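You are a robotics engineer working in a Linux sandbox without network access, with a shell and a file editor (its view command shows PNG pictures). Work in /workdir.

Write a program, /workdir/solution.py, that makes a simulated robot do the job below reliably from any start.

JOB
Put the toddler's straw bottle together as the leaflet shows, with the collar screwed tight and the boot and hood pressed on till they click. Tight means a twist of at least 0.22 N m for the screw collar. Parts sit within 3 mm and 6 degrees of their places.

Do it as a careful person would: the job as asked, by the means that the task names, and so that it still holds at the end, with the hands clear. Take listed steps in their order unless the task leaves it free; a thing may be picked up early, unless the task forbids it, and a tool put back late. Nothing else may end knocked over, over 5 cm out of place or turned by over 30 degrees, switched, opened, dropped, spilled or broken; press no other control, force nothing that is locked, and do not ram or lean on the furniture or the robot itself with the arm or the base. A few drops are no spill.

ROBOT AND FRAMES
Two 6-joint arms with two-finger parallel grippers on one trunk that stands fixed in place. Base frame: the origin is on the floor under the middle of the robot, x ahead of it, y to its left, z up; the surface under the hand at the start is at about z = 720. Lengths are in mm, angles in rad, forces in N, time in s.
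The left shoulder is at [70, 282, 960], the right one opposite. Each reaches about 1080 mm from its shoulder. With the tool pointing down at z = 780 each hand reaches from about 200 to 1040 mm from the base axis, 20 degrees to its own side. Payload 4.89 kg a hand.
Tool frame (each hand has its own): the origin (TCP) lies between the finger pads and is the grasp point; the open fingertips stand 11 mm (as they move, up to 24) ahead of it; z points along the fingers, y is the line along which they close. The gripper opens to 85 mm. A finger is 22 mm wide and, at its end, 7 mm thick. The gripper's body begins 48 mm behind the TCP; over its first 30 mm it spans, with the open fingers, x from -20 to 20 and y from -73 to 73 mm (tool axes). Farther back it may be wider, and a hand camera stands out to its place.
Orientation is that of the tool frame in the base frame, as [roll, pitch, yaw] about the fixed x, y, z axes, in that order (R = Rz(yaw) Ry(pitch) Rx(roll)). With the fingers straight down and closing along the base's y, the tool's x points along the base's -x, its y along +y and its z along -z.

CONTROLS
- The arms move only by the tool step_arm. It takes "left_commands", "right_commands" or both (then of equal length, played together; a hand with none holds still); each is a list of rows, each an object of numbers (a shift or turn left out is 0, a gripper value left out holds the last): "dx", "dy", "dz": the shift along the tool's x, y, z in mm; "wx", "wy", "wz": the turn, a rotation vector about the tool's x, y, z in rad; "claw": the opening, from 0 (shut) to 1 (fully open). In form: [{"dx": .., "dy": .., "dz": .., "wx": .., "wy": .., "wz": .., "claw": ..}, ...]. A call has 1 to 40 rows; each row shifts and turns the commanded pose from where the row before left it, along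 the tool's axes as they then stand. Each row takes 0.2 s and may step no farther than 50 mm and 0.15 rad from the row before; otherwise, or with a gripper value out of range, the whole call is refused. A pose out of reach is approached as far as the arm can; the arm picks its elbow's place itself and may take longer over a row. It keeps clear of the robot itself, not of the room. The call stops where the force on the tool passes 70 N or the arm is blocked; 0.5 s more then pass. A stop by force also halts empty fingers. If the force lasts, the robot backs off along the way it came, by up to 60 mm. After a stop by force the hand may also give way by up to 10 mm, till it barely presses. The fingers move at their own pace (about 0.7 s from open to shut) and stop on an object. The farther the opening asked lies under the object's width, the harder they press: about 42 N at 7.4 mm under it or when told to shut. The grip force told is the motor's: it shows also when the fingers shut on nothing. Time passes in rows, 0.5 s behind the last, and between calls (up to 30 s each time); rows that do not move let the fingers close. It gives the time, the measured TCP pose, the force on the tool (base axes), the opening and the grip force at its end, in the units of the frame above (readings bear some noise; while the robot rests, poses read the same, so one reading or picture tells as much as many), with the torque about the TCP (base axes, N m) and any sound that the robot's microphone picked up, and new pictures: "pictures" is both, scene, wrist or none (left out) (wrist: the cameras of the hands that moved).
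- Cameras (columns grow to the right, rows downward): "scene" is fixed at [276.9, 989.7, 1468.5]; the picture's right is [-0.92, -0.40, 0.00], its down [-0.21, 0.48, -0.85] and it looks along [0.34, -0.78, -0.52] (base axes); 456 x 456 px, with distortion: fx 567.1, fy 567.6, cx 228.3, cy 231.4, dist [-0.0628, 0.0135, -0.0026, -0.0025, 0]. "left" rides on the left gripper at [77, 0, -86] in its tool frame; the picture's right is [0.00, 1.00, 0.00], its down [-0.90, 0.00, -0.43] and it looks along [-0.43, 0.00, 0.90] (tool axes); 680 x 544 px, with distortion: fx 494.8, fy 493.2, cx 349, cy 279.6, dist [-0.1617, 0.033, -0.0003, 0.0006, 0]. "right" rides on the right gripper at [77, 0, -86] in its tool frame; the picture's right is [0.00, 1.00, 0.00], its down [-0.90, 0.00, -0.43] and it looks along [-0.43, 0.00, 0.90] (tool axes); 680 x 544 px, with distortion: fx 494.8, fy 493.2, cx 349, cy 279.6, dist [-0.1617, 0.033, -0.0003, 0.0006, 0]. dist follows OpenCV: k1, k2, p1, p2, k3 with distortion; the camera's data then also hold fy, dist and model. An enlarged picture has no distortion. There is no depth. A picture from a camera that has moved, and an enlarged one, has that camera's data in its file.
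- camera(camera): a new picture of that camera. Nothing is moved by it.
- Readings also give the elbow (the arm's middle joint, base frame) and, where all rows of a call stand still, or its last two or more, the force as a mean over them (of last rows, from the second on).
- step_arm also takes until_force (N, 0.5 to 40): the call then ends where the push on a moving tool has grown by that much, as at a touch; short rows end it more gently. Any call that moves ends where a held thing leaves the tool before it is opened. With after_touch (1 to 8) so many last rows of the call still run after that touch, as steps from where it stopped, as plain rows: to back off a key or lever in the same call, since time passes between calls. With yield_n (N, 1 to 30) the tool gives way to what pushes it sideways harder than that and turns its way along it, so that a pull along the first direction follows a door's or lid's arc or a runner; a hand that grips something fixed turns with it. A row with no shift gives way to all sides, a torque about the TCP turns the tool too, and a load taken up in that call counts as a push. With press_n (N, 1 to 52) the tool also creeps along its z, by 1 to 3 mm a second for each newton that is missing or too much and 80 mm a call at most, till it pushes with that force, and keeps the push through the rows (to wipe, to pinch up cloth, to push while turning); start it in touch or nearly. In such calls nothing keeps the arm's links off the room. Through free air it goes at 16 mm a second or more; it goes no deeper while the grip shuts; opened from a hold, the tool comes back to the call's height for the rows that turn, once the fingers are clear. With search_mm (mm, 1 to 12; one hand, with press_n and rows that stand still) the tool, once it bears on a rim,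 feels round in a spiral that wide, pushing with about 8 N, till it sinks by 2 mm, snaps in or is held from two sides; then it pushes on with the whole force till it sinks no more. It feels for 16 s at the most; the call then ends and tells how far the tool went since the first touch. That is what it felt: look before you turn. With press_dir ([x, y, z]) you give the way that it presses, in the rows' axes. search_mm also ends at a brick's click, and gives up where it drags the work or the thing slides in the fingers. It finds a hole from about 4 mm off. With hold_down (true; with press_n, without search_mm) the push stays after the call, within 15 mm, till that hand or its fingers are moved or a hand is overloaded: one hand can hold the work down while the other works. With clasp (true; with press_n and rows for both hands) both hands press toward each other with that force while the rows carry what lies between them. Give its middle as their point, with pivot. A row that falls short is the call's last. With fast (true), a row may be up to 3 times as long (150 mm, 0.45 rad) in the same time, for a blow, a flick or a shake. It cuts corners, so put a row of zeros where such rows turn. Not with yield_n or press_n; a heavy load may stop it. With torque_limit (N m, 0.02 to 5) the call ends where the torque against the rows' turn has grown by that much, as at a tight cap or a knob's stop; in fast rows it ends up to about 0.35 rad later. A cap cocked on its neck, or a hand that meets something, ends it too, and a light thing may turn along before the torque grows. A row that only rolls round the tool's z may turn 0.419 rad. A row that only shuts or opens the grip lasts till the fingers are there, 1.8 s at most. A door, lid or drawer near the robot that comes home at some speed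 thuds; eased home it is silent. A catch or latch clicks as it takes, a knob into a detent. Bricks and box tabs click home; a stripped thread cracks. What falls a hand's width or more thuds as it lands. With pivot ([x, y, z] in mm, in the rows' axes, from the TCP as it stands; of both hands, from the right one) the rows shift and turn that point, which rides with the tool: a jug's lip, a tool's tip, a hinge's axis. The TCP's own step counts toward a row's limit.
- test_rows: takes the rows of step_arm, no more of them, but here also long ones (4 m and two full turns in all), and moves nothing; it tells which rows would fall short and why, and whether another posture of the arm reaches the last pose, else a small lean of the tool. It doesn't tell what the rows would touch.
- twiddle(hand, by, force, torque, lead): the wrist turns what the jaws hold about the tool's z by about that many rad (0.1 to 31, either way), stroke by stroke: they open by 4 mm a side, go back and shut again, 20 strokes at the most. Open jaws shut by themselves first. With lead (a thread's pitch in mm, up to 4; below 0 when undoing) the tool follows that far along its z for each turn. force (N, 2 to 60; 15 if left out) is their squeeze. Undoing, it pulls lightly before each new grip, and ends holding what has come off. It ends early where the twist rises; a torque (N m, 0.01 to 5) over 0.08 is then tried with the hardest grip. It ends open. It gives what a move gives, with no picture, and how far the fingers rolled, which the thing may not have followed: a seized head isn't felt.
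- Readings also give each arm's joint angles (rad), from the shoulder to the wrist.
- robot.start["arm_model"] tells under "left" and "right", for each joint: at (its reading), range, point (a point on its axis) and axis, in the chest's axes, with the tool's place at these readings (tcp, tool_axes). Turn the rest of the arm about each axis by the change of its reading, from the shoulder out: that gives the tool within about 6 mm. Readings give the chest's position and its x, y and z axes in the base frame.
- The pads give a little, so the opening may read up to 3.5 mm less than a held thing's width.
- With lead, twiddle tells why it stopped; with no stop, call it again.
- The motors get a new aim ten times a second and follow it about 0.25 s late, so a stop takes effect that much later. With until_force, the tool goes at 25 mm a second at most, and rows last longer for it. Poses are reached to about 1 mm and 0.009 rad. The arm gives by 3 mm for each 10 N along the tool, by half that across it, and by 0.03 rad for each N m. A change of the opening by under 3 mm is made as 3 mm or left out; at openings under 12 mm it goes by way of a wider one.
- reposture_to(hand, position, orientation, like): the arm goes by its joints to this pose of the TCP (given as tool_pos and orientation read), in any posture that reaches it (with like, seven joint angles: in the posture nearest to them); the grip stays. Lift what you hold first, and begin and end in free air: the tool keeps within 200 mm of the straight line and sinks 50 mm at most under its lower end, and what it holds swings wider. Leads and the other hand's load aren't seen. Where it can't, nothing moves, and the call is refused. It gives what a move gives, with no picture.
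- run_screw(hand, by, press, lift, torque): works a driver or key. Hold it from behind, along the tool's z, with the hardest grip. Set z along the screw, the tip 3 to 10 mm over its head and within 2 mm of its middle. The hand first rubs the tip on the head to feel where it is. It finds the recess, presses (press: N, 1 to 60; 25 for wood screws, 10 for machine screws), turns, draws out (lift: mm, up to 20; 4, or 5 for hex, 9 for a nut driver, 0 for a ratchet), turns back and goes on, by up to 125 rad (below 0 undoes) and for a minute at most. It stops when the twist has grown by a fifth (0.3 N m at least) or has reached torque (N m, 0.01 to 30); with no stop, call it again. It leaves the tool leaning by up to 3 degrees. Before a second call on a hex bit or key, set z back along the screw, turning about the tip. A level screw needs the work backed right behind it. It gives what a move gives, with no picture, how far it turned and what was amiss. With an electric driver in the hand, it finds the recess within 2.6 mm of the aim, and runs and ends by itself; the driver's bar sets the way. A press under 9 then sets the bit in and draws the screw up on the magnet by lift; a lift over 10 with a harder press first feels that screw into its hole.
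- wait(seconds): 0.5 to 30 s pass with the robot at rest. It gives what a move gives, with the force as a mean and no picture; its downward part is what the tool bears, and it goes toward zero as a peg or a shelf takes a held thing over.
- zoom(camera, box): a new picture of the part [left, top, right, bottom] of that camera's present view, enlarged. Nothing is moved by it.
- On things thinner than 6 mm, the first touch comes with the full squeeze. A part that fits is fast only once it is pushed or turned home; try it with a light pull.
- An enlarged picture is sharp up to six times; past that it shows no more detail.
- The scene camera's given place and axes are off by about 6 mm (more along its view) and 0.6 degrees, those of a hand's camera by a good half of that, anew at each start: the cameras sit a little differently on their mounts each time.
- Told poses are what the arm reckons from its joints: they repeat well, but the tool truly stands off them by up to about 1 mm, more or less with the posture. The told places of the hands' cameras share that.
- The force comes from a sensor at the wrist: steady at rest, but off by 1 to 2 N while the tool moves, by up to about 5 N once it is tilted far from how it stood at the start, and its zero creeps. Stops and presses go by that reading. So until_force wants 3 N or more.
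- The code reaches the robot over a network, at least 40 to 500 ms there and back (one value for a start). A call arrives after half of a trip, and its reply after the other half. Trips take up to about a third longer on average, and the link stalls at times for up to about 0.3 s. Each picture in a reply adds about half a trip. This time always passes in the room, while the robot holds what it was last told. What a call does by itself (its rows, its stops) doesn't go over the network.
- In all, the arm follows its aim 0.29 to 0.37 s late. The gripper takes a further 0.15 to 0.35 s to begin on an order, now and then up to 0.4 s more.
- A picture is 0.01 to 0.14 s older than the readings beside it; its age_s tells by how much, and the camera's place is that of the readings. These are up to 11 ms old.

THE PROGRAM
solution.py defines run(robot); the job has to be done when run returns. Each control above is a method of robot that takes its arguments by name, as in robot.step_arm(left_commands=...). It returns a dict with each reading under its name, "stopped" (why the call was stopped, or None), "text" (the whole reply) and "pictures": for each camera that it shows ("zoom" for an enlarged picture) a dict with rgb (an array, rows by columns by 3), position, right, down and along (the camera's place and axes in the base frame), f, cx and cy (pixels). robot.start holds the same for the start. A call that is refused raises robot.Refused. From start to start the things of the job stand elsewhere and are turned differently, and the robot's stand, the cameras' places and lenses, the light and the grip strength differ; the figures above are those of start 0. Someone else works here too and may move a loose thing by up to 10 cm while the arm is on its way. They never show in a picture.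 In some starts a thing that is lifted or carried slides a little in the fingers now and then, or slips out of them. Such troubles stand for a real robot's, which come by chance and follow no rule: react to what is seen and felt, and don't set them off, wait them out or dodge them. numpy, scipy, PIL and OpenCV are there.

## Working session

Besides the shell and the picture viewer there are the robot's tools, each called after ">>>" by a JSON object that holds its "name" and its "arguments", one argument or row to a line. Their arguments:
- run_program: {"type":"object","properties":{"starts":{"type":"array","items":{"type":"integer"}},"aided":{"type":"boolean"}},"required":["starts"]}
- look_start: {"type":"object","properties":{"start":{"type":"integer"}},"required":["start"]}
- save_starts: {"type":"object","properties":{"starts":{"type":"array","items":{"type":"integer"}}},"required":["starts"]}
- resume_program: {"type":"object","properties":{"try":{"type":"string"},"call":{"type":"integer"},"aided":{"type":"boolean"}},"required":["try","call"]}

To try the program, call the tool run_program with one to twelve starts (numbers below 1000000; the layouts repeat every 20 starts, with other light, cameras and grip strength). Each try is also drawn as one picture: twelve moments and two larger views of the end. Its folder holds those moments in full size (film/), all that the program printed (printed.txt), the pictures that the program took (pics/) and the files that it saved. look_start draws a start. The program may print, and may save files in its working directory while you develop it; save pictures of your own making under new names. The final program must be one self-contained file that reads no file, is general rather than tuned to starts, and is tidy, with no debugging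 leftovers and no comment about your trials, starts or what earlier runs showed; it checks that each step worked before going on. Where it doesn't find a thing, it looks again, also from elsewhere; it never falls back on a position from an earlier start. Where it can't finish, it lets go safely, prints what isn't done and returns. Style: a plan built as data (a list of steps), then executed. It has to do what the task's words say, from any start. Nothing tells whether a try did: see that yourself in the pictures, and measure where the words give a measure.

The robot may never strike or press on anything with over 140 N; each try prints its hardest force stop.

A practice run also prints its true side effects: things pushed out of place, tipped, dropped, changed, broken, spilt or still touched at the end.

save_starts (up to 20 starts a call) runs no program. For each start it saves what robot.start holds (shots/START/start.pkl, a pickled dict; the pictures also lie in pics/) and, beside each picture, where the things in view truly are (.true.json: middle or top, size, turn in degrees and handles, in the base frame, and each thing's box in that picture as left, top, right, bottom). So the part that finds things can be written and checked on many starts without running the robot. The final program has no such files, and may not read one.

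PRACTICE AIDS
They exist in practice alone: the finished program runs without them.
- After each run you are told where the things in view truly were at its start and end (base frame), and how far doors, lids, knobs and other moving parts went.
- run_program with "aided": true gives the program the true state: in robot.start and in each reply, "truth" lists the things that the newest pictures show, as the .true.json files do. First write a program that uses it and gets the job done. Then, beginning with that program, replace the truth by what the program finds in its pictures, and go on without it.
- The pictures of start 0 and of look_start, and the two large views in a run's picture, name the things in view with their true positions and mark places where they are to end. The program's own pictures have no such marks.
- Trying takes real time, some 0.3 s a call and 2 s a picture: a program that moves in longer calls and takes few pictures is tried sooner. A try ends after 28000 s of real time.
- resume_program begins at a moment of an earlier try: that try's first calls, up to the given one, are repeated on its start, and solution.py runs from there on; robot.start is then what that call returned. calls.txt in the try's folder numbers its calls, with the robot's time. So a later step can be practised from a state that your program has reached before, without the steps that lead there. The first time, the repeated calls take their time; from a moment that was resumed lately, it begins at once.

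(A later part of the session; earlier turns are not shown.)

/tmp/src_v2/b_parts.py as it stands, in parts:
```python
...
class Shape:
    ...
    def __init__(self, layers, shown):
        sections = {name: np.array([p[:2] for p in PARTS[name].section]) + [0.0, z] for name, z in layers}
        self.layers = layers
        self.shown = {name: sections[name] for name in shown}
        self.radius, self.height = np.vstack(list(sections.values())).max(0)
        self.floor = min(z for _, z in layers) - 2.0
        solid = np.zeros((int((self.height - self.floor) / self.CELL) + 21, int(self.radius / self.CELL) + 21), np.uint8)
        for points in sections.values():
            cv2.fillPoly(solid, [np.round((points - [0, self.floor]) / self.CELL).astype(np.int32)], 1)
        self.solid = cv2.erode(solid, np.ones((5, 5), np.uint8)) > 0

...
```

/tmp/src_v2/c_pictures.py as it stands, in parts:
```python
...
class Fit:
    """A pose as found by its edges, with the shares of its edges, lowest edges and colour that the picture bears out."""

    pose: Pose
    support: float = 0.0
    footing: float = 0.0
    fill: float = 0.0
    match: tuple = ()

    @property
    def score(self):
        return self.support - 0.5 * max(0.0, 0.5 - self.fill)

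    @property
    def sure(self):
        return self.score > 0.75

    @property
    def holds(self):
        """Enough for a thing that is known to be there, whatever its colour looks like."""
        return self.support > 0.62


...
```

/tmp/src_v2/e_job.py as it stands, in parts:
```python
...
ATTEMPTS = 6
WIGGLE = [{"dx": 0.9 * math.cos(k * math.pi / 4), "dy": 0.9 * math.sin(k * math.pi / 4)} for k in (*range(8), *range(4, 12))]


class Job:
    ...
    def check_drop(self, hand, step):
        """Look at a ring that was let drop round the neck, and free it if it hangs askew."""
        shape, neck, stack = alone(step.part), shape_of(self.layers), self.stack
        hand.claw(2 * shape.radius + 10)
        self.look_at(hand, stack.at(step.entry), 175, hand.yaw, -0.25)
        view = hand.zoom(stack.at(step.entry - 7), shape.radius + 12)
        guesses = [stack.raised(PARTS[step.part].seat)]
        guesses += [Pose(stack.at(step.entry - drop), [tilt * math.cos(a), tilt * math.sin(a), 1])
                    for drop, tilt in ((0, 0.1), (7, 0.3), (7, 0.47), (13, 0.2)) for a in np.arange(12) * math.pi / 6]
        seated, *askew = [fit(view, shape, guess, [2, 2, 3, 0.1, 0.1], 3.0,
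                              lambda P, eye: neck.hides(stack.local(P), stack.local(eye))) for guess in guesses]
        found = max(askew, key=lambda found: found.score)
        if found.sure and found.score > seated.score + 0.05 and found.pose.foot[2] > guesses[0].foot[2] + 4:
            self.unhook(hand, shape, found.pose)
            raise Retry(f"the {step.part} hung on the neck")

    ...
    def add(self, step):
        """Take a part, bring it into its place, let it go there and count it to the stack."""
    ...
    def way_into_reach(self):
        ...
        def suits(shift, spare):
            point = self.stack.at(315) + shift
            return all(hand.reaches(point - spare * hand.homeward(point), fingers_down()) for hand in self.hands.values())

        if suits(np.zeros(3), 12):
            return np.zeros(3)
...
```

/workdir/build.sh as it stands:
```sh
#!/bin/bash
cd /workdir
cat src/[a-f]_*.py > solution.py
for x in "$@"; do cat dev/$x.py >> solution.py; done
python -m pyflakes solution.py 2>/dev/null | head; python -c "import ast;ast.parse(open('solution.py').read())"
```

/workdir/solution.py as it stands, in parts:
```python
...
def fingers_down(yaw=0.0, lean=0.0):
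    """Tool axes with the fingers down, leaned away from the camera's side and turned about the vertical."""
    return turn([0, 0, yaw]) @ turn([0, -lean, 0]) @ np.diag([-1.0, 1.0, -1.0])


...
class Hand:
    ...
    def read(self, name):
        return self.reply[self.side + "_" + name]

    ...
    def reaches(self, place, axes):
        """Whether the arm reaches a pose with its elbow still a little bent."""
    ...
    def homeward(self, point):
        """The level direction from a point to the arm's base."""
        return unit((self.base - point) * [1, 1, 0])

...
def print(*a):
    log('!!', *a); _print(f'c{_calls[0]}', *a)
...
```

View /workdir/start0/pics/000_scene.png

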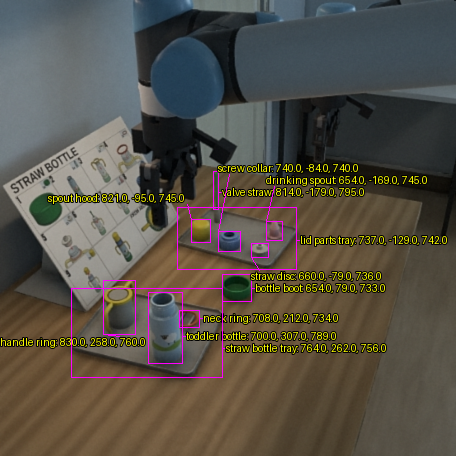

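```bash
cd /workdir; grep -h "drop seated" runs/04[5-7]*/log.txt | cut -c1-170 | head -40; ls dev pics | head -60; awk 'length>120{print FILENAME": "FNR": "length}' src/*.py
```

```text
  #0 drop seated 0.71 [609.51  85.79 837.39] askew 0.97 [608.14  86.26 849.84] [ 0.3  -0.12  0.95]
  #1 drop seated 0.89 [606.95  88.07 837.15] askew 0.95 [606.79  88.   838.91] [0.14 0.09 0.99]
  #0 drop seated 0.70 [612.4  138.12 837.86] askew 0.99 [612.65 137.61 847.1 ] [-0.2   0.16  0.97]
  #1 drop seated 0.58 [614.71 138.42 834.77] askew 0.98 [612.2  138.56 848.07] [0.17 0.25 0.95]
  #2 drop seated 0.98 [612.39 137.86 836.19] askew 0.98 [612.32 137.89 836.68] [0.1  0.   0.99]
  #29 drop seated 0.97 [613.14 138.46 835.68] askew 0.93 [612.95 139.08 839.5 ] [-0.1  -0.15  0.98]
  #29 drop seated 0.98 [645.75  69.53 836.11] askew 0.96 [645.13  69.92 840.98] [ 0.05 -0.16  0.99]
  #31 drop seated 0.98 [702.09 107.72 836.23] askew 0.92 [701.21 108.17 842.5 ] [ 0.06 -0.16  0.98]
  #29 drop seated 0.96 [741.12 -36.43 835.44] askew 0.96 [740.51 -35.78 841.09] [ 0.03 -0.16  0.99]
  #29 drop seated 0.89 [643.69 -20.65 835.73] askew 0.98 [644.05 -20.46 840.91] [-0.14 -0.12  0.98]
  #30 drop seated 0.96 [643.7  -20.66 836.25] askew 0.93 [643.85 -20.27 841.  ] [ 0.01 -0.19  0.98]
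  #29 drop seated 0.94 [706.21 -20.89 836.37] askew 0.94 [705.59 -20.23 841.87] [ 0.01 -0.17  0.99]
  #29 drop seated 0.94 [658.67 -20.33 835.87] askew 0.96 [658.32 -20.14 840.19] [ 0.07 -0.16  0.98]
  #29 drop seated 0.95 [655.42  14.45 835.69] askew 0.95 [654.74  14.88 840.98] [ 0.05 -0.17  0.98]
  #30 drop seated 0.96 [650.68  67.6  836.6 ] askew 0.95 [650.08  68.3  841.12] [ 0.01 -0.13  0.99]
  #31 drop seated 0.92 [608.2   88.56 835.51] askew 0.95 [607.42  89.12 841.62] [ 0.1  -0.15  0.98]
  #29 drop seated 0.96 [654.94  78.91 836.42] askew 0.93 [653.93  79.69 844.26] [ 0.11 -0.14  0.98]
  #29 drop seated 0.96 [680.12  21.61 835.11] askew 0.94 [679.81  22.02 838.24] [-0.03 -0.14  0.99]
dev:
base.py
bundle.pkl
dbg.py
debug.py
e1.py
e2.py
e3.py
e4.py
m0.py
meas.py
p1.py
p2.py
r10.py
r11.py
r12.py
r13.py
r14.py
r15.py
r4.py
r5.py
r6.py
r7.py
r8.py
r9.py
resume.py
t1.py
t2.py
t3.py
t4.py
t5.py
t6.py
t7.py
t8.py
t9.py
tools.py
u1.py
u2.py
vis.py
x1.py
x2.py

pics:
all_left.png
all_right.png
all_scene.png
m.png
m2.png
src/b_parts.py: 67: 121
src/c_pictures.py: 124: 121
src/e_job.py: 16: 125
src/e_job.py: 369: 122
```

```bash
cd /workdir; ls runs | tr '\n' ' '; echo; grep -H "Trouble\|Stopped\|binds" runs/0[2-4]*/printed.txt | cut -c1-200 | head -70
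```

```text
002_start4 003_start0 004_start0 005_start0 006_start0 007_start0 008_start0 009_start0 010_start0 011_start0 012_start0 013_start0 014_start0 015_start0 016_start0 017_start0 018_start1 018_start10 018_start11 018_start12 018_start2 018_start3 018_start4 018_start5 018_start6 018_start7 018_start8 018_start9 019_start1 020_start1 020_start2 020_start3 020_start4 021_start2 022_start10 022_start5 022_start6 022_start7 022_start8 022_start9 023_start6 023_start7 023_start9 024_start11 024_start12 024_start13 024_start14 024_start15 024_start16 026_start12 026_start15 026_start7 027_start40 027_start41 027_start42 027_start43 027_start44 027_start45 027_start48 027_start49 027_start50 027_start57 027_start58 027_start59 028_start44 029_start58 030_start48 031_start59 032_start58 033_start58 034_start58 035_start58 036_start58 037_start58 038_start58 039_start58 040_start58 041_start58 042_start48 043_start48 044_start44 045_start59 046_start44 047_start104 047_start106 047_start107 047_start108 047_start111 047_start113 047_start114 047_start116 047_start118 047_start119 047_start40 047_start41 
runs/020_start1/printed.txt:c226 Stopped: the fingers did not shut on the spout. Not done: put the spout on; put the collar on; hold the bottle; screw the collar tight; let the bottle go; put the hood
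runs/020_start2/printed.txt:c321 Stopped: the collar does not go into its place. Not done: put the collar on; hold the bottle; screw the collar tight; let the bottle go; put the hood on; press the hoo
runs/020_start3/printed.txt:c300 Stopped: the collar does not go into its place. Not done: put the collar on; hold the bottle; screw the collar tight; let the bottle go; put the hood on; press the hoo
runs/022_start10/printed.txt:c336 Stopped: too many attempts failed. Not done: hold the bottle; screw the collar tight; let the bottle go; put the hood on; press the hood till it clicks.
runs/022_start5/printed.txt:c290 Stopped: too many attempts failed. Not done: put the collar on; hold the bottle; screw the collar tight; let the bottle go; put the hood on; press the hood till it cli
runs/022_start6/printed.txt:c189 Stopped: too many attempts failed. Not done: put the neck ring on; put the disc in; put the straw in; put the spout on; put the collar on; hold the bottle; screw the c
runs/022_start7/printed.txt:c32 Stopped: too many attempts failed. Not done: gauge the right camera; find the lid's parts; gauge the left camera; find the body's parts; press the bottle into the boot;
runs/022_start8/printed.txt:c47 Stopped: too many attempts failed. Not done: gauge the left camera; find the body's parts; press the bottle into the boot; look at the bottle's print; put the handles o
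runs/022_start9/printed.txt:c32 Stopped: too many attempts failed. Not done: gauge the right camera; find the lid's parts; gauge the left camera; find the body's parts; press the bottle into the boot;
runs/024_start12/printed.txt:c424 Stopped: the collar is nowhere to be seen. Not done: put the collar on; hold the bottle; screw the collar tight; let the bottle go; put the hood on; press the hood ti
runs/024_start15/printed.txt:c203 Stopped: too many attempts failed. Not done: put the straw in; put the spout on; put the collar on; hold the bottle; screw the collar tight; let the bottle go; put th
runs/026_start15/printed.txt:c353 Trouble with the step 'put the hood on': the fingers did not shut on the hood.
runs/027_start40/printed.txt:c75 Trouble with the step 'stand the bottle in the boot': the bottle slipped out of the fingers.
runs/027_start40/printed.txt:c279 Trouble with the step 'put the collar on': the collar does not sit right.
runs/027_start40/printed.txt:c325 Stopped: the spout is nowhere to be seen. Not done: put the collar on; hold the bottle; screw the collar tight; let the bottle go; put the hood on; press the hood on 
runs/027_start41/printed.txt:c72 Stopped: the boot is nowhere to be seen. Not done: gauge the left camera; find the body's parts; stand the bottle in the boot; press the boot on till it clicks; set th
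runs/027_start42/printed.txt:c60 Trouble with the step 'gauge the left camera': the pictures of the boot do not agree.
runs/027_start44/printed.txt:c173 Trouble with the step 'put the neck ring on': the ring does not sit right.
runs/027_start44/printed.txt:c216 Stopped: the ring is nowhere to be seen. Not done: put the neck ring on; put the disc in; put the straw in; put the spout on; put the collar on; hold the bottle; scre
runs/027_start45/printed.txt:c75 Trouble with the step 'stand the bottle in the boot': the bottle slipped out of the fingers.
runs/027_start48/printed.txt:c172 Trouble with the step 'put the neck ring on': the ring does not sit right.
runs/027_start48/printed.txt:c260 Trouble with the step 'put the neck ring on': the ring cannot be measured.
runs/027_start48/printed.txt:c364 Trouble with the step 'put the neck ring on': the ring cannot be measured.
runs/027_start48/printed.txt:c401 Stopped: the ring is nowhere to be seen. Not done: put the neck ring on; put the disc in; put the straw in; put the spout on; put the collar on; hold the bottle; scre
runs/027_start49/printed.txt:c197 Trouble with the step 'put the disc in': the fingers did not shut on the disc.
runs/027_start57/printed.txt:c102 Trouble with the step 'stand the bottle in the boot': the bottle slipped out of the fingers.
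runs/027_start58/printed.txt:c167 Trouble with the step 'put the neck ring on': the ring does not sit right.
runs/027_start58/printed.txt:c204 Stopped: the ring is nowhere to be seen. Not done: put the neck ring on; put the disc in; put the straw in; put the spout on; put the collar on; hold the bottle; scre
runs/027_start59/printed.txt:c166 Trouble with the step 'put the neck ring on': the ring does not sit right.
runs/027_start59/printed.txt:c205 Stopped: the ring is nowhere to be seen. Not done: put the neck ring on; put the disc in; put the straw in; put the spout on; put the collar on; hold the bottle; scre
runs/029_start58/printed.txt:c188 Trouble with the step 'put the neck ring on': the ring hangs on the neck.
runs/029_start58/printed.txt:c203 Trouble with the step 'put the neck ring on': the ring hangs on the neck.
runs/029_start58/printed.txt:c252 Stopped: the ring is nowhere to be seen. Not done: put the neck ring on.
runs/030_start48/printed.txt:c178 Trouble with the step 'put the neck ring on': the left hand was stopped on its way.
runs/030_start48/printed.txt:c184 Trouble with the step 'put the neck ring on': the left hand was stopped on its way.
runs/030_start48/printed.txt:c190 Trouble with the step 'put the neck ring on': the left hand was stopped on its way.
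runs/030_start48/printed.txt:c196 Trouble with the step 'put the neck ring on': the left hand was stopped on its way.
runs/030_start48/printed.txt:c202 Trouble with the step 'put the neck ring on': the left hand was stopped on its way.
runs/030_start48/printed.txt:c208 Trouble with the step 'put the neck ring on': the left hand was stopped on its way.
runs/030_start48/printed.txt:c208 Stopped: too many attempts failed. Not done: put the neck ring on.
runs/031_start59/printed.txt:c187 Trouble with the step 'put the neck ring on': the ring hangs on the neck.
runs/031_start59/printed.txt:c201 Trouble with the step 'put the neck ring on': the ring hangs on the neck.
runs/039_start58/printed.txt:c220 Stopped: the ring is nowhere to be seen. Not done: put the neck ring on.
runs/042_start48/printed.txt:c178 Trouble with the step 'put the neck ring on': the left hand does not reach its place.
runs/042_start48/printed.txt:c188 Trouble with the step 'put the neck ring on': the left hand does not reach its place.
runs/043_start48/printed.txt:c181 Trouble with the step 'put the neck ring on': the ring hung on the neck.
runs/044_start44/printed.txt:c182 Trouble with the step 'put the neck ring on': the ring hung on the neck.
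runs/044_start44/printed.txt:c225 Stopped: the ring is nowhere to be seen. Not done: put the neck ring on.
runs/045_start59/printed.txt:c181 Trouble with the step 'put the neck ring on': the ring hung on the neck.
runs/046_start44/printed.txt:c182 Trouble with the step 'put the neck ring on': the ring hung on the neck.
runs/046_start44/printed.txt:c195 Trouble with the step 'put the neck ring on': the ring hung on the neck.
runs/047_start104/printed.txt:c360 Trouble with the step 'put the hood on': the fingers did not shut on the hood.
runs/047_start106/printed.txt:c182 Trouble with the step 'put the disc in': the fingers did not shut on the disc.
runs/047_start107/printed.txt:c251 Trouble with the step 'put the spout on': the fingers did not shut on the spout.
runs/047_start111/printed.txt:c176 Trouble with the step 'put the neck ring on': the ring hung on the neck.
```

```bash
cd /workdir; python - <<'EOF'
import re
def sub(path, old, new):
    s = open(path).read()
    assert s.count(old) == 1, (path, old, s.count(old))
    open(path, 'w').write(s.replace(old, new))
sub('src/b_parts.py', '''        solid = np.zeros((int((self.height - self.floor) / self.CELL) + 21, int(self.radius / self.CELL) + 21), np.uint8)
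''', '''        solid = np.zeros([int(size / self.CELL) + 21 for size in (self.height - self.floor, self.radius)], np.uint8)
''')
sub('src/c_pictures.py', '''"""A pose as found by its edges, with the shares of its edges, lowest edges and colour that the picture bears out."""''',
 '''"""A pose as found by its edges, and the shares of its edges, lowest edges and colour that the picture shows."""''')
sub('src/e_job.py', '''WIGGLE = [{"dx": 0.9 * math.cos(k * math.pi / 4), "dy": 0.9 * math.sin(k * math.pi / 4)} for k in (*range(8), *range(4, 12))]
''', '''WIGGLE = [{"dx": 0.9 * math.cos(k * math.pi / 4), "dy": 0.9 * math.sin(k * math.pi / 4)}
          for k in (*range(8), *range(4, 12))]
''')
sub('src/e_job.py', '''            return all(hand.reaches(point - spare * hand.homeward(point), fingers_down()) for hand in self.hands.values())
''', '''            return all(hand.reaches(point - spare * hand.homeward(point), fingers_down())
                       for hand in self.hands.values())
''')
sub('src/e_job.py', 'found.score > seated.score + 0.05', 'found.score > seated.score + 0.14')
EOF
./build.sh; awk 'length>120{print FILENAME": "FNR": "length}' solution.py; python -m pyflakes solution.py; python - <<'EOF'
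import ast,re
s=open('/workdir/solution.py').read()
t=ast.parse(s)
names=set()
for n in ast.walk(t):
    if isinstance(n,(ast.FunctionDef,ast.ClassDef)): names.add(n.name)
for n in t.body:
    if isinstance(n,ast.Assign):
        for x in ast.walk(n.targets[0]):
            if isinstance(x,ast.Name): names.add(x.id)
for n in sorted(names):
    if len(re.findall(r'\b'+n+r'\b',s))<2: print('unused',n)
EOF
wc -l solution.py; grep -n "#" solution.py | grep -v "^.*# ---"
```

```text
1269 solution.py
88:# Each colour is a range of log(R / B) and one of log(R B / G^2).
103:    section: tuple  # (radius, height[, "crease"]), counter-clockwise
104:    seat: float  # height of its foot over the boot's in the finished bottle
105:    rests: tuple  # heights over the table at which it may stand while loose
106:    mark: tuple  # (height, radius) of its most telling patch of colour
107:    grip: tuple = ()  # (height of the fingertips over its foot, width there, squeeze)
108:    proud: float = 0.0  # how far it stands over its seat till it is pressed or screwed home
109:    press: float = 0.0  # the opening at which both fingertips bear on its top
110:    hang: tuple = (0.0, 0.0)  # (depth, radius) of what hangs below its foot
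523:    pose: Pose  # in the tool frame
524:    origin: Pose  # where it was taken from
526:    yaw: float  # the tool's yaw for fitting it
727:HANDLES_BEARING = math.radians(84)  # give or take 0.42, this lets the left hand hold the bottle under the handles
731:PLAY = 2.2  # how far off its height a part may seem and still count as in its place
986:                    if step.dropped_in:  # a finger that bore on the rim would drag the bottle along as it opens
1231:    guide: str = ""  # the part of the stack by which the hand aims
1232:    entry: float = 0.0  # height over the boot's foot at which the part's foot meets the stack
1233:    push: float = 0.0  # force that helps it over an edge that it catches on
1234:    dropped_in: bool = False  # the fingers have no room to bring it all the way down
python3.13: No module named pyflakes
```

>>> {"name": "run_program", "arguments": {
  "starts": [120,121,122,123,125,129,130,132,135,137,127,139]
}}

```text
start 120: the program ran to its end; ended at 586 s after 391 calls; force stops 0; side effects: none; picture: runs/048_start120/film.png
truly, at the start (base frame, mm): bottle boot middle [654.0, 79.0, 733.0], turned 163.0 degrees; handle ring middle [830.0, 258.0, 760.0], turned -85.0 degrees; neck ring middle [708.0, 212.0, 734.0], turned 5.0 degrees; straw disc middle [660.0, -79.0, 736.0], turned -4.0 degrees; valve straw middle [814.0, -179.0, 795.0], turned -4.0 degrees; drinking spout middle [654.0, -169.0, 745.0], turned -4.0 degrees; toddler bottle middle [700.0, 307.0, 789.0], turned -85.0 degrees; screw collar middle [740.0, -84.0, 740.0], turned -4.0 degrees; spout hood middle [821.0, -95.0, 745.0], turned -4.0 degrees; straw bottle tray middle [764.0, 262.0, 756.0], turned -85.0 degrees; lid parts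 tray middle [737.0, -129.0, 742.0], turned -94.0 degrees; straw bottle leaflet middle [1010.0, 50.0, 853.0], turned -90.0 degrees
truly, at the end (base frame, mm): bottle boot middle [656.0, 80.0, 733.0], turned 163.0 degrees; handle ring middle [656.0, 81.0, 803.0], turned -86.0 degrees; neck ring middle [656.0, 81.0, 837.0], turned 5.0 degrees; straw disc middle [656.0, 81.0, 855.0], turned -3.0 degrees; toddler bottle middle [656.0, 80.0, 790.0], turned -85.0 degrees; screw collar middle [656.0, 80.0, 855.0], turned -10.0 degrees; spout hood middle [656.0, 80.0, 886.0], turned -4.0 degrees
The bottle is put together.

start 121: the program ran to its end; ended at 639 s after 394 calls; force stops 0; side effects: none; picture: runs/048_start121/film.png
truly, at the start (base frame, mm): bottle boot middle [679.0, 22.0, 733.0], turned -142.0 degrees; handle ring middle [829.0, 206.0, 760.0], turned -85.0 degrees; neck ring middle [708.0, 161.0, 734.0], turned 5.0 degrees; straw disc middle [668.0, -155.0, 736.0], turned 3.0 degrees; valve straw middle [833.0, -237.0, 795.0], turned 3.0 degrees; drinking spout middle [673.0, -244.0, 745.0], turned 3.0 degrees; toddler bottle middle [700.0, 256.0, 789.0], turned -85.0 degrees; screw collar middle [748.0, -151.0, 740.0], turned 3.0 degrees; spout hood middle [830.0, -152.0, 745.0], turned 3.0 degrees; lid parts tray middle [750.0, -196.0, 742.0], turned -87.0 degrees; straw bottle tray middle [764.0, 211.0, 756.0], turned -85.0 degrees; straw bottle leaflet middle [1010.0, 0.0, 853.0], turned -90.0 degrees
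truly, at the end (base frame, mm): bottle boot middle [680.0, 25.0, 733.0], turned -142.0 degrees; handle ring middle [680.0, 24.0, 803.0], turned -91.0 degrees; neck ring middle [680.0, 24.0, 837.0], turned 3.0 degrees; toddler bottle middle [680.0, 25.0, 790.0], turned -85.0 degrees; screw collar middle [680.0, 25.0, 855.0], turned -4.0 degrees; spout hood middle [680.0, 25.0, 886.0], turned 3.0 degrees
The bottle is put together.

start 122: the program ran to its end; ended at 727 s after 397 calls; force stops 0; side effects: none; picture: runs/048_start122/film.png
truly, at the start (base frame, mm): bottle boot middle [658.0, 25.0, 733.0], turned -5.0 degrees; handle ring middle [805.0, 219.0, 760.0], turned -83.0 degrees; neck ring middle [685.0, 169.0, 734.0], turned 7.0 degrees; straw disc middle [655.0, -166.0, 736.0], turned -1.0 degrees; valve straw middle [814.0, -258.0, 795.0], turned -1.0 degrees; drinking spout middle [654.0, -256.0, 745.0], turned -1.0 degrees; toddler bottle middle [673.0, 263.0, 789.0], turned -83.0 degrees; screw collar middle [735.0, -167.0, 740.0], turned -1.0 degrees; spout hood middle [817.0, -173.0, 745.0], turned -1.0 degrees; straw bottle tray middle [739.0, 221.0, 756.0], turned -83.0 degrees; lid parts tray middle [734.0, -212.0, 742.0], turned -91.0 degrees
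truly, at the end (base frame, mm): bottle boot middle [660.0, 25.0, 733.0], turned -6.0 degrees; handle ring middle [659.0, 25.0, 803.0], turned -82.0 degrees; neck ring middle [659.0, 25.0, 837.0], turned 8.0 degrees; toddler bottle middle [660.0, 25.0, 790.0], turned -83.0 degrees; screw collar middle [660.0, 25.0, 855.0], turned -8.0 degrees; spout hood middle [660.0, 25.0, 886.0], turned 0.0 degrees
The bottle is put together.

start 123: the program ran to its end; ended at 743 s after 396 calls; force stops 0; side effects: none; picture: runs/048_start123/film.png
truly, at the start (base frame, mm): bottle boot middle [696.0, 2.0, 733.0], turned -52.0 degrees; handle ring middle [820.0, 204.0, 760.0], turned -84.0 degrees; neck ring middle [700.0, 155.0, 734.0], turned 6.0 degrees; straw disc middle [656.0, -121.0, 736.0], turned -15.0 degrees; valve straw middle [786.0, -251.0, 795.0], turned -15.0 degrees; drinking spout middle [632.0, -208.0, 745.0], turned -15.0 degrees; toddler bottle middle [689.0, 249.0, 789.0], turned -84.0 degrees; screw collar middle [733.0, -143.0, 740.0], turned -15.0 degrees; spout hood middle [811.0, -169.0, 745.0], turned -15.0 degrees; lid parts tray middle [721.0, -186.0, 742.0], turned -105.0 degrees; straw bottle tray middle [755.0, 206.0, 756.0], turned -84.0 degrees
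truly, at the end (base frame, mm): bottle boot middle [697.0, 2.0, 733.0], turned -53.0 degrees; handle ring middle [697.0, 2.0, 803.0], turned -82.0 degrees; neck ring middle [698.0, 1.0, 837.0], turned 10.0 degrees; straw disc middle [697.0, 2.0, 856.0], turned -14.0 degrees; toddler bottle middle [697.0, 2.0, 790.0], turned -83.0 degrees; screw collar middle [697.0, 2.0, 855.0], turned -24.0 degrees; spout hood middle [697.0, 2.0, 887.0], turned -15.0 degrees
The bottle is put together.

start 125: the program ran to its end; ended at 339 s after 195 calls; force stops 0; side effects: none; picture: runs/048_start125/film.png
truly, at the start (base frame, mm): bottle boot middle [694.0, 55.0, 733.0], turned 82.0 degrees; handle ring middle [868.0, 248.0, 760.0], turned -94.0 degrees; neck ring middle [741.0, 221.0, 734.0], turned -4.0 degrees; straw disc middle [717.0, -99.0, 736.0], turned -3.0 degrees; valve straw middle [873.0, -196.0, 795.0], turned -3.0 degrees; drinking spout middle [713.0, -189.0, 745.0], turned -3.0 degrees; toddler bottle middle [748.0, 316.0, 789.0], turned -94.0 degrees; screw collar middle [797.0, -103.0, 740.0], turned -3.0 degrees; spout hood middle [879.0, -111.0, 745.0], turned -3.0 degrees; straw bottle tray middle [804.0, 262.0, 756.0], turned -94.0 degrees; lid parts tray middle [795.0, -148.0, 742.0], turned -93.0 degrees
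truly, at the end (base frame, mm): bottle boot middle [695.0, 54.0, 733.0], turned 82.0 degrees; handle ring middle [696.0, 55.0, 803.0], turned -105.0 degrees; neck ring middle [195.0, 68.0, 48.0], turned -141.0 degrees; straw disc middle [717.0, -99.0, 736.0], turned -3.0 degrees; valve straw middle [873.0, -196.0, 795.0], turned -3.0 degrees; drinking spout middle [713.0, -189.0, 745.0], turned -3.0 degrees; toddler bottle middle [695.0, 54.0, 790.0], turned -94.0 degrees; screw collar middle [797.0, -103.0, 740.0], turned -3.0 degrees; spout hood middle [879.0, -111.0, 745.0], turned -3.0 degrees
Trouble with the step 'put the neck ring on': the ring slipped out of the fingers.
Stopped: the ring is nowhere to be seen. Not done: put the neck ring on; put the disc in; put the straw in; put the spout on; put the collar on; hold the bottle; screw the collar tight; let the bottle go; put the hood on; press the hood on till it clicks; check the finished bottle.

start 129: the program ran to its end; ended at 642 s after 416 calls; force stops 0; side effects: none; picture: runs/048_start129/film.png
truly, at the start (base frame, mm): bottle boot middle [743.0, 102.0, 733.0], turned 152.0 degrees; handle ring middle [846.0, 318.0, 760.0], turned -85.0 degrees; neck ring middle [725.0, 272.0, 734.0], turned 5.0 degrees; straw disc middle [707.0, -35.0, 736.0], turned -2.0 degrees; valve straw middle [864.0, -130.0, 795.0], turned -2.0 degrees; drinking spout middle [704.0, -125.0, 745.0], turned -2.0 degrees; toddler bottle middle [717.0, 367.0, 789.0], turned -85.0 degrees; screw collar middle [787.0, -37.0, 740.0], turned -2.0 degrees; spout hood middle [869.0, -45.0, 745.0], turned -2.0 degrees; straw bottle tray middle [781.0, 322.0, 756.0], turned -85.0 degrees; lid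 parts tray middle [785.0, -82.0, 742.0], turned -92.0 degrees
truly, at the end (base frame, mm): bottle boot middle [719.0, 87.0, 733.0], turned 141.0 degrees; handle ring middle [719.0, 87.0, 803.0], turned -96.0 degrees; neck ring middle [718.0, 87.0, 837.0], turned 12.0 degrees; straw disc middle [719.0, 87.0, 855.0], turned -4.0 degrees; drinking spout middle [718.0, 86.0, 879.0], turned -11.0 degrees; toddler bottle middle [719.0, 87.0, 790.0], turned -96.0 degrees; screw collar middle [719.0, 87.0, 855.0], turned -9.0 degrees; spout hood middle [719.0, 87.0, 886.0], turned -2.0 degrees
The bottle is put together.

start 130: the program ran to its end; ended at 616 s after 395 calls; force stops 0; side effects: none; picture: runs/048_start130/film.png
truly, at the start (base frame, mm): bottle boot middle [687.0, 3.0, 733.0], turned 69.0 degrees; handle ring middle [801.0, 189.0, 760.0], turned -86.0 degrees; neck ring middle [679.0, 146.0, 734.0], turned 4.0 degrees; straw disc middle [647.0, -142.0, 736.0], turned 1.0 degrees; valve straw middle [809.0, -229.0, 795.0], turned 1.0 degrees; drinking spout middle [649.0, -232.0, 745.0], turned 1.0 degrees; toddler bottle middle [673.0, 241.0, 789.0], turned -86.0 degrees; screw collar middle [727.0, -140.0, 740.0], turned 1.0 degrees; spout hood middle [809.0, -144.0, 745.0], turned 1.0 degrees; lid parts tray middle [728.0, -185.0, 742.0], turned -89.0 degrees; straw bottle tray middle [736.0, 195.0, 756.0], turned -86.0 degrees
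truly, at the end (base frame, mm): bottle boot middle [686.0, 4.0, 733.0], turned 69.0 degrees; handle ring middle [687.0, 3.0, 803.0], turned -81.0 degrees; neck ring middle [687.0, 3.0, 837.0], turned 6.0 degrees; straw disc middle [686.0, 3.0, 856.0], turned 6.0 degrees; toddler bottle middle [686.0, 4.0, 790.0], turned -80.0 degrees; screw collar middle [686.0, 4.0, 855.0], turned -3.0 degrees; spout hood middle [686.0, 4.0, 887.0], turned 1.0 degrees
The bottle is put together.

start 132: the program ran to its end; ended at 596 s after 412 calls; force stops 0; side effects: none; picture: runs/048_start132/film.png
truly, at the start (base frame, mm): bottle boot middle [597.0, 79.0, 733.0], turned 151.0 degrees; handle ring middle [766.0, 291.0, 760.0], turned -77.0 degrees; neck ring middle [652.0, 228.0, 734.0], turned 13.0 degrees; straw disc middle [616.0, -75.0, 736.0], turned 3.0 degrees; valve straw middle [781.0, -156.0, 795.0], turned 3.0 degrees; drinking spout middle [621.0, -164.0, 745.0], turned 3.0 degrees; toddler bottle middle [631.0, 321.0, 789.0], turned -77.0 degrees; screw collar middle [696.0, -70.0, 740.0], turned 3.0 degrees; spout hood middle [778.0, -71.0, 745.0], turned 3.0 degrees; lid parts tray middle [698.0, -115.0, 742.0], turned -87.0 degrees; straw bottle tray middle [700.0, 286.0, 756.0], turned -77.0 degrees; straw bottle leaflet middle [960.0, 92.0, 853.0], turned -90.0 degrees
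truly, at the end (base frame, mm): bottle boot middle [599.0, 80.0, 733.0], turned 150.0 degrees; handle ring middle [598.0, 79.0, 803.0], turned -77.0 degrees; neck ring middle [599.0, 79.0, 837.0], turned 12.0 degrees; straw disc middle [599.0, 80.0, 856.0], turned 3.0 degrees; toddler bottle middle [599.0, 80.0, 790.0], turned -78.0 degrees; screw collar middle [599.0, 80.0, 855.0], turned -4.0 degrees; spout hood middle [599.0, 80.0, 887.0], turned 3.0 degrees; straw bottle tray middle [700.0, 286.0, 756.0], turned -77.0 degrees
Trouble with the step 'put the spout on': the fingers did not shut on the spout.
The bottle is put together.

start 135: the program ran to its end; ended at 759 s after 408 calls; force stops 0; side effects: none; picture: runs/048_start135/film.png
truly, at the start (base frame, mm): bottle boot middle [743.0, 33.0, 733.0], turned 166.0 degrees; handle ring middle [879.0, 262.0, 760.0], turned -85.0 degrees; neck ring middle [758.0, 216.0, 734.0], turned 5.0 degrees; straw disc middle [714.0, -117.0, 736.0], turned -2.0 degrees; valve straw middle [871.0, -213.0, 795.0], turned -2.0 degrees; drinking spout middle [711.0, -207.0, 745.0], turned -2.0 degrees; toddler bottle middle [749.0, 311.0, 789.0], turned -85.0 degrees; screw collar middle [794.0, -120.0, 740.0], turned -2.0 degrees; spout hood middle [876.0, -128.0, 745.0], turned -2.0 degrees; straw bottle tray middle [813.0, 266.0, 756.0], turned -85.0 degrees; lid parts tray middle [792.0, -165.0, 742.0], turned -92.0 degrees
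truly, at the end (base frame, mm): bottle boot middle [744.0, 32.0, 733.0], turned 164.0 degrees; handle ring middle [744.0, 31.0, 803.0], turned -83.0 degrees; neck ring middle [745.0, 31.0, 837.0], turned 16.0 degrees; straw disc middle [744.0, 31.0, 856.0], turned -4.0 degrees; toddler bottle middle [744.0, 32.0, 790.0], turned -86.0 degrees; screw collar middle [744.0, 32.0, 855.0], turned -8.0 degrees; spout hood middle [744.0, 32.0, 887.0], turned -2.0 degrees
Trouble with the step 'put the collar on': the fingers did not shut on the collar.
The bottle is put together.

start 137: the program ran to its end; ended at 633 s after 395 calls; force stops 0; side effects: none; picture: runs/048_start137/film.png
truly, at the start (base frame, mm): bottle boot middle [727.0, 10.0, 733.0], turned 11.0 degrees; handle ring middle [835.0, 195.0, 760.0], turned -89.0 degrees; neck ring middle [710.0, 158.0, 734.0], turned 1.0 degrees; straw disc middle [654.0, -120.0, 736.0], turned -9.0 degrees; valve straw middle [798.0, -235.0, 795.0], turned -9.0 degrees; drinking spout middle [640.0, -209.0, 745.0], turned -9.0 degrees; toddler bottle middle [709.0, 253.0, 789.0], turned -89.0 degrees; screw collar middle [733.0, -133.0, 740.0], turned -9.0 degrees; spout hood middle [814.0, -151.0, 745.0], turned -9.0 degrees; lid parts tray middle [726.0, -177.0, 742.0], turned -99.0 degrees; straw bottle tray middle [770.0, 204.0, 756.0], turned -89.0 degrees
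truly, at the end (base frame, mm): bottle boot middle [727.0, 9.0, 733.0], turned 9.0 degrees; handle ring middle [727.0, 9.0, 803.0], turned -86.0 degrees; neck ring middle [727.0, 9.0, 837.0], turned 2.0 degrees; straw disc middle [727.0, 9.0, 855.0], turned -16.0 degrees; toddler bottle middle [727.0, 9.0, 790.0], turned -91.0 degrees; screw collar middle [727.0, 9.0, 855.0], turned -16.0 degrees; spout hood middle [727.0, 9.0, 886.0], turned -9.0 degrees
The bottle is put together.

start 127: the program ran to its end; ended at 723 s after 422 calls; force stops 0; side effects: none; picture: runs/048_start127/film.png
truly, at the start (base frame, mm): bottle boot middle [730.0, 126.0, 733.0], turned -113.0 degrees; handle ring middle [840.0, 312.0, 760.0], turned -79.0 degrees; neck ring middle [724.0, 254.0, 734.0], turned 11.0 degrees; straw disc middle [691.0, -45.0, 736.0], turned -2.0 degrees; valve straw middle [848.0, -140.0, 795.0], turned -2.0 degrees; drinking spout middle [688.0, -135.0, 745.0], turned -2.0 degrees; toddler bottle middle [706.0, 347.0, 789.0], turned -79.0 degrees; screw collar middle [771.0, -48.0, 740.0], turned -2.0 degrees; spout hood middle [853.0, -55.0, 745.0], turned -2.0 degrees; lid parts tray middle [770.0, -93.0, 742.0], turned -92.0 degrees
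truly, at the end (base frame, mm): bottle boot middle [707.0, 104.0, 733.0], turned -130.0 degrees; handle ring middle [706.0, 104.0, 803.0], turned -100.0 degrees; neck ring middle [707.0, 104.0, 837.0], turned 9.0 degrees; straw disc middle [706.0, 104.0, 855.0], turned -4.0 degrees; drinking spout middle [706.0, 104.0, 878.0], turned -9.0 degrees; toddler bottle middle [707.0, 104.0, 790.0], turned -96.0 degrees; screw collar middle [707.0, 104.0, 855.0], turned -6.0 degrees; spout hood middle [707.0, 104.0, 886.0], turned -2.0 degrees
Trouble with the step 'put the spout on': the fingers did not shut on the spout.
The bottle is put together.

start 139: the program ran to its end; ended at 568 s after 392 calls; force stops 0; side effects: none; picture: runs/048_start139/film.png
truly, at the start (base frame, mm): bottle boot middle [607.0, 87.0, 733.0], turned 34.0 degrees; handle ring middle [770.0, 279.0, 760.0], turned -83.0 degrees; neck ring middle [651.0, 228.0, 734.0], turned 7.0 degrees; straw disc middle [612.0, -63.0, 736.0], turned 3.0 degrees; valve straw middle [777.0, -145.0, 795.0], turned 3.0 degrees; drinking spout middle [617.0, -153.0, 745.0], turned 3.0 degrees; toddler bottle middle [638.0, 323.0, 789.0], turned -83.0 degrees; screw collar middle [692.0, -59.0, 740.0], turned 3.0 degrees; spout hood middle [774.0, -60.0, 745.0], turned 3.0 degrees; straw bottle tray middle [704.0, 281.0, 756.0], turned -83.0 degrees; lid parts tray middle [694.0, -104.0, 742.0], turned -87.0 degrees
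truly, at the end (base frame, mm): bottle boot middle [607.0, 88.0, 733.0], turned 34.0 degrees; handle ring middle [606.0, 89.0, 803.0], turned -84.0 degrees; neck ring middle [608.0, 89.0, 837.0], turned 7.0 degrees; straw disc middle [607.0, 88.0, 856.0], turned 3.0 degrees; toddler bottle middle [607.0, 88.0, 790.0], turned -82.0 degrees; screw collar middle [607.0, 88.0, 855.0], turned -3.0 degrees; spout hood middle [607.0, 88.0, 887.0], turned 3.0 degrees
The bottle is put together.
```

```bash
cd /workdir; ls runs/048_start125 runs/048_start125/film; ls runs/048_start125/pics | grep png | tail -40 | tr '\n' ' '; sed -n 125,175p runs/048_start125/calls.txt | cut -c1-260
```

```text
runs/048_start125:
calls.txt
film
film.png
pics
printed.txt
solution.py

runs/048_start125/film:
00_0s.png
01_17s.png
02_41s.png
03_58s.png
04_82s.png
05_102s.png
06_128s.png
07_152s.png
08_192s.png
09_228s.png
10_287s.png
11_339s.png
061_zoom.png 066_zoom.png 071_zoom.png 076_zoom.png 080_left.png 081_zoom.png 082_zoom.png 083_zoom.png 087_zoom.png 100_zoom.png 101_zoom.png 105_zoom.png 106_zoom.png 114_zoom.png 118_zoom.png 129_zoom.png 132_zoom.png 137_zoom.png 138_zoom.png 152_zoom.png 153_zoom.png 156_zoom.png 157_zoom.png 165_zoom.png 171_zoom.png 190_zoom.png 196_zoom.png 201_zoom.png 205_left.png 207_left.png 209_left.png 211_left.png 213_left.png 216_left.png 218_left.png 220_left.png 222_left.png 225_left.png 227_left.png 229_left.png 125 208.3 s step_arm
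126 211.9 s step_arm
127 212.3 s zoom
128 212.9 s zoom
129 214.8 s step_arm
130 219.0 s step_arm
131 220.9 s step_arm
132 222.7 s step_arm
133 224.4 s step_arm
134 225.6 s step_arm
135 226.0 s zoom
136 227.5 s step_arm
137 228.8 s step_arm
138 232.1 s step_arm
139 233.9 s step_arm
140 234.3 s zoom
141 236.6 s step_arm
142 238.5 s step_arm
143 241.9 s step_arm
144 244.0 s step_arm
145 246.1 s step_arm
146 248.7 s step_arm
147 250.4 s step_arm
148 252.0 s step_arm
149 253.7 s step_arm
150 255.5 s step_arm
151 257.8 s step_arm
152 259.4 s step_arm
153 261.3 s step_arm
154 263.3 s step_arm
155 264.8 s step_arm
156 266.0 s step_arm
157 266.4 s zoom
158 271.7 s step_arm
159 273.0 s step_arm
160 274.4 s step_arm
161 275.7 s step_arm
162 276.1 s zoom
163 277.9 s step_arm
164 279.2 s step_arm
165 282.6 s step_arm
166 284.5 s step_arm
167 284.9 s zoom
168 287.0 s step_arm
169 288.8 s step_arm
170 289.2 s camera
171 290.8 s step_arm
172 291.2 s camera
173 294.6 s step_arm
174 295.0 s camera
175 297.4 s step_arm
```

View /workdir/runs/048_start125/film.png

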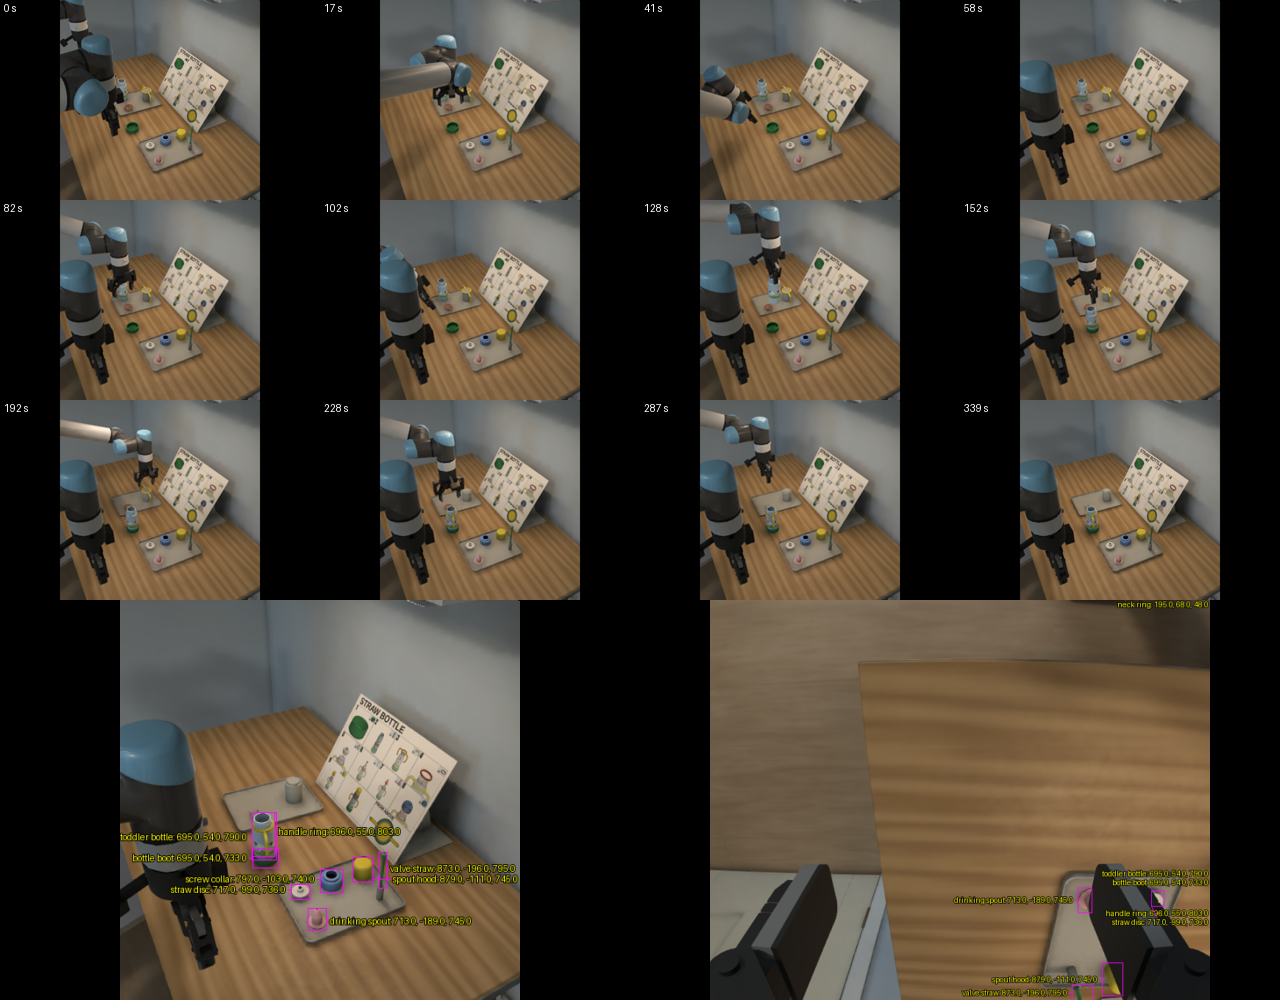

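```bash
cd /workdir; cp solution.py /tmp/solution_048.py; cp -r src /tmp/src_v3; ./build.sh debug; cat lg.sh mkresume.py dev/resume.py; cat runs/048_start125/printed.txt | cut -c1-300
```

```text
#!/bin/bash
# usage: lg.sh run "from pattern" [lines]
grep -v "^  c[0-9]* t[0-9.]* . n[0-9]*  p[^s]*$" /workdir/runs/$1/log.txt | sed -e 's/stopped in row \([0-9]*\) ([a-z]* hand): /STOP\1 /; s/the force on the tool changed by as much as/touch/; s/ o\[[^]]*\]//' | sed -n "/$2/,\$p" | head -${3:-60} | cut -c1-190
import sys, pickle, numpy as np
run, call = sys.argv[1], int(sys.argv[2])
s = pickle.load(open(f'/workdir/runs/{run}/state_{call:04d}.pkl', 'rb'))
L = lambda a: None if a is None else [round(float(x), 6) for x in a]
idx = int(sys.argv[3]) if len(sys.argv) > 3 else s['index']
at = int(sys.argv[4]) if len(sys.argv) > 4 else call
last = sys.argv[5] if len(sys.argv) > 5 else ''
out = f'''
_calls[0] = {at}
_init = Job.__init__
def _resumed(self, robot):
    _init(self, robot)
    self.loose = {{k: Pose(*v) for k, v in {({k: (L(f), L(a)) for k, (f, a) in s['loose'].items()})}.items()}}
    self.layers = {s['layers']}
    self.stack = Pose({L(s['stack'])}); self.bearing = {float(s['bearing'])}
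    for k, v in {({k: L(v) for k, v in s['mounts'].items()})}.items(): self.hands[k].mount = np.array(v)
Job.__init__ = _resumed
FULL = PLAN
PLAN = PLAN[{idx}:{last}]
if {at != call}:
    _first = PLAN[0]
    def _again(self, step):
        self.attempt = max(self.attempt, 1); return _first.skill(self, step)
    import dataclasses
    PLAN = (dataclasses.replace(_first, skill=_again),) + PLAN[1:]
    FULL = FULL[:{idx}] + PLAN
'''
open('/workdir/dev/resume.py', 'w').write(out); print(s['layers'], idx)

_calls[0] = 167
_init = Job.__init__
def _resumed(self, robot):
    _init(self, robot)
    self.loose = {k: Pose(*v) for k, v in {'disc': ([615.320273, -67.221684, 724.027123], [0.001464, 0.003011, 0.999994]), 'straw': ([774.692827, -158.94639, 723.793148], [0.006392, 0.001511, 0.999978]), 'spout': ([614.737579, -157.72248, 723.804615], [0.000758, 0.001439, 0.999999]), 'collar': ([695.779474, -67.994125, 723.819723], [0.000204, 0.00301, 0.999995]), 'hood': ([778.059104, -73.481017, 723.868796], [-0.00053, -0.000487, 1.0]), 'ring': ([637.661633, 266.098133, 732.040683], [-0.003718, -0.00497, 0.999981])}.items()}
    self.layers = (('boot', 0.0), ('bottle', 5), ('handles', 109.0))
    self.stack = Pose([612.15746, 137.981054, 720.584072]); self.bearing = 1.517376325107926
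    for k, v in {'left': [-1.856197, -0.189223, 5.268007, 0.004841, 0.002084, -0.001327, 0.278245, 0.930426, -1.062258], 'right': [-0.495242, 1.507894, 4.631895, 0.003231, 2e-05, -0.001406, 1.160973, -1.27738, 0.418765]}.items(): self.hands[k].mount = np.array(v)
Job.__init__ = _resumed
FULL = PLAN
PLAN = PLAN[8:9]
if True:
    _first = PLAN[0]
    def _again(self, step):
        self.attempt = max(self.attempt, 1); return _first.skill(self, step)
    import dataclasses
    PLAN = (dataclasses.replace(_first, skill=_again),) + PLAN[1:]
    FULL = FULL[:8] + PLAN
Trouble with the step 'put the neck ring on': the ring slipped out of the fingers.
Stopped: the ring is nowhere to be seen. Not done: put the neck ring on; put the disc in; put the straw in; put the spout on; put the collar on; hold the bottle; screw the collar tight; let the bottle go; put the hood on; press the hood on till it clicks; check the finished bottle.
```

>>> {"name": "run_program", "arguments": {
  "starts": [125]
}}

```text
start 125: the program ran to its end; ended at 711 s after 389 calls; force stops 0; side effects: none; picture: runs/049_start125/film.png
truly, at the start (base frame, mm): bottle boot middle [694.0, 55.0, 733.0], turned 82.0 degrees; handle ring middle [868.0, 248.0, 760.0], turned -94.0 degrees; neck ring middle [741.0, 221.0, 734.0], turned -4.0 degrees; straw disc middle [717.0, -99.0, 736.0], turned -3.0 degrees; valve straw middle [873.0, -196.0, 795.0], turned -3.0 degrees; drinking spout middle [713.0, -189.0, 745.0], turned -3.0 degrees; toddler bottle middle [748.0, 316.0, 789.0], turned -94.0 degrees; screw collar middle [797.0, -103.0, 740.0], turned -3.0 degrees; spout hood middle [879.0, -111.0, 745.0], turned -3.0 degrees; straw bottle tray middle [804.0,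 262.0, 756.0], turned -94.0 degrees; lid parts tray middle [795.0, -148.0, 742.0], turned -93.0 degrees
truly, at the end (base frame, mm): bottle boot middle [696.0, 55.0, 733.0], turned 82.0 degrees; handle ring middle [696.0, 56.0, 803.0], turned -100.0 degrees; neck ring middle [696.0, 56.0, 837.0], turned -6.0 degrees; straw disc middle [696.0, 56.0, 856.0], turned 0.0 degrees; toddler bottle middle [696.0, 55.0, 790.0], turned -94.0 degrees; screw collar middle [696.0, 55.0, 855.0], turned -8.0 degrees; spout hood middle [696.0, 55.0, 887.0], turned -3.0 degrees
c386 The bottle is put together.
```

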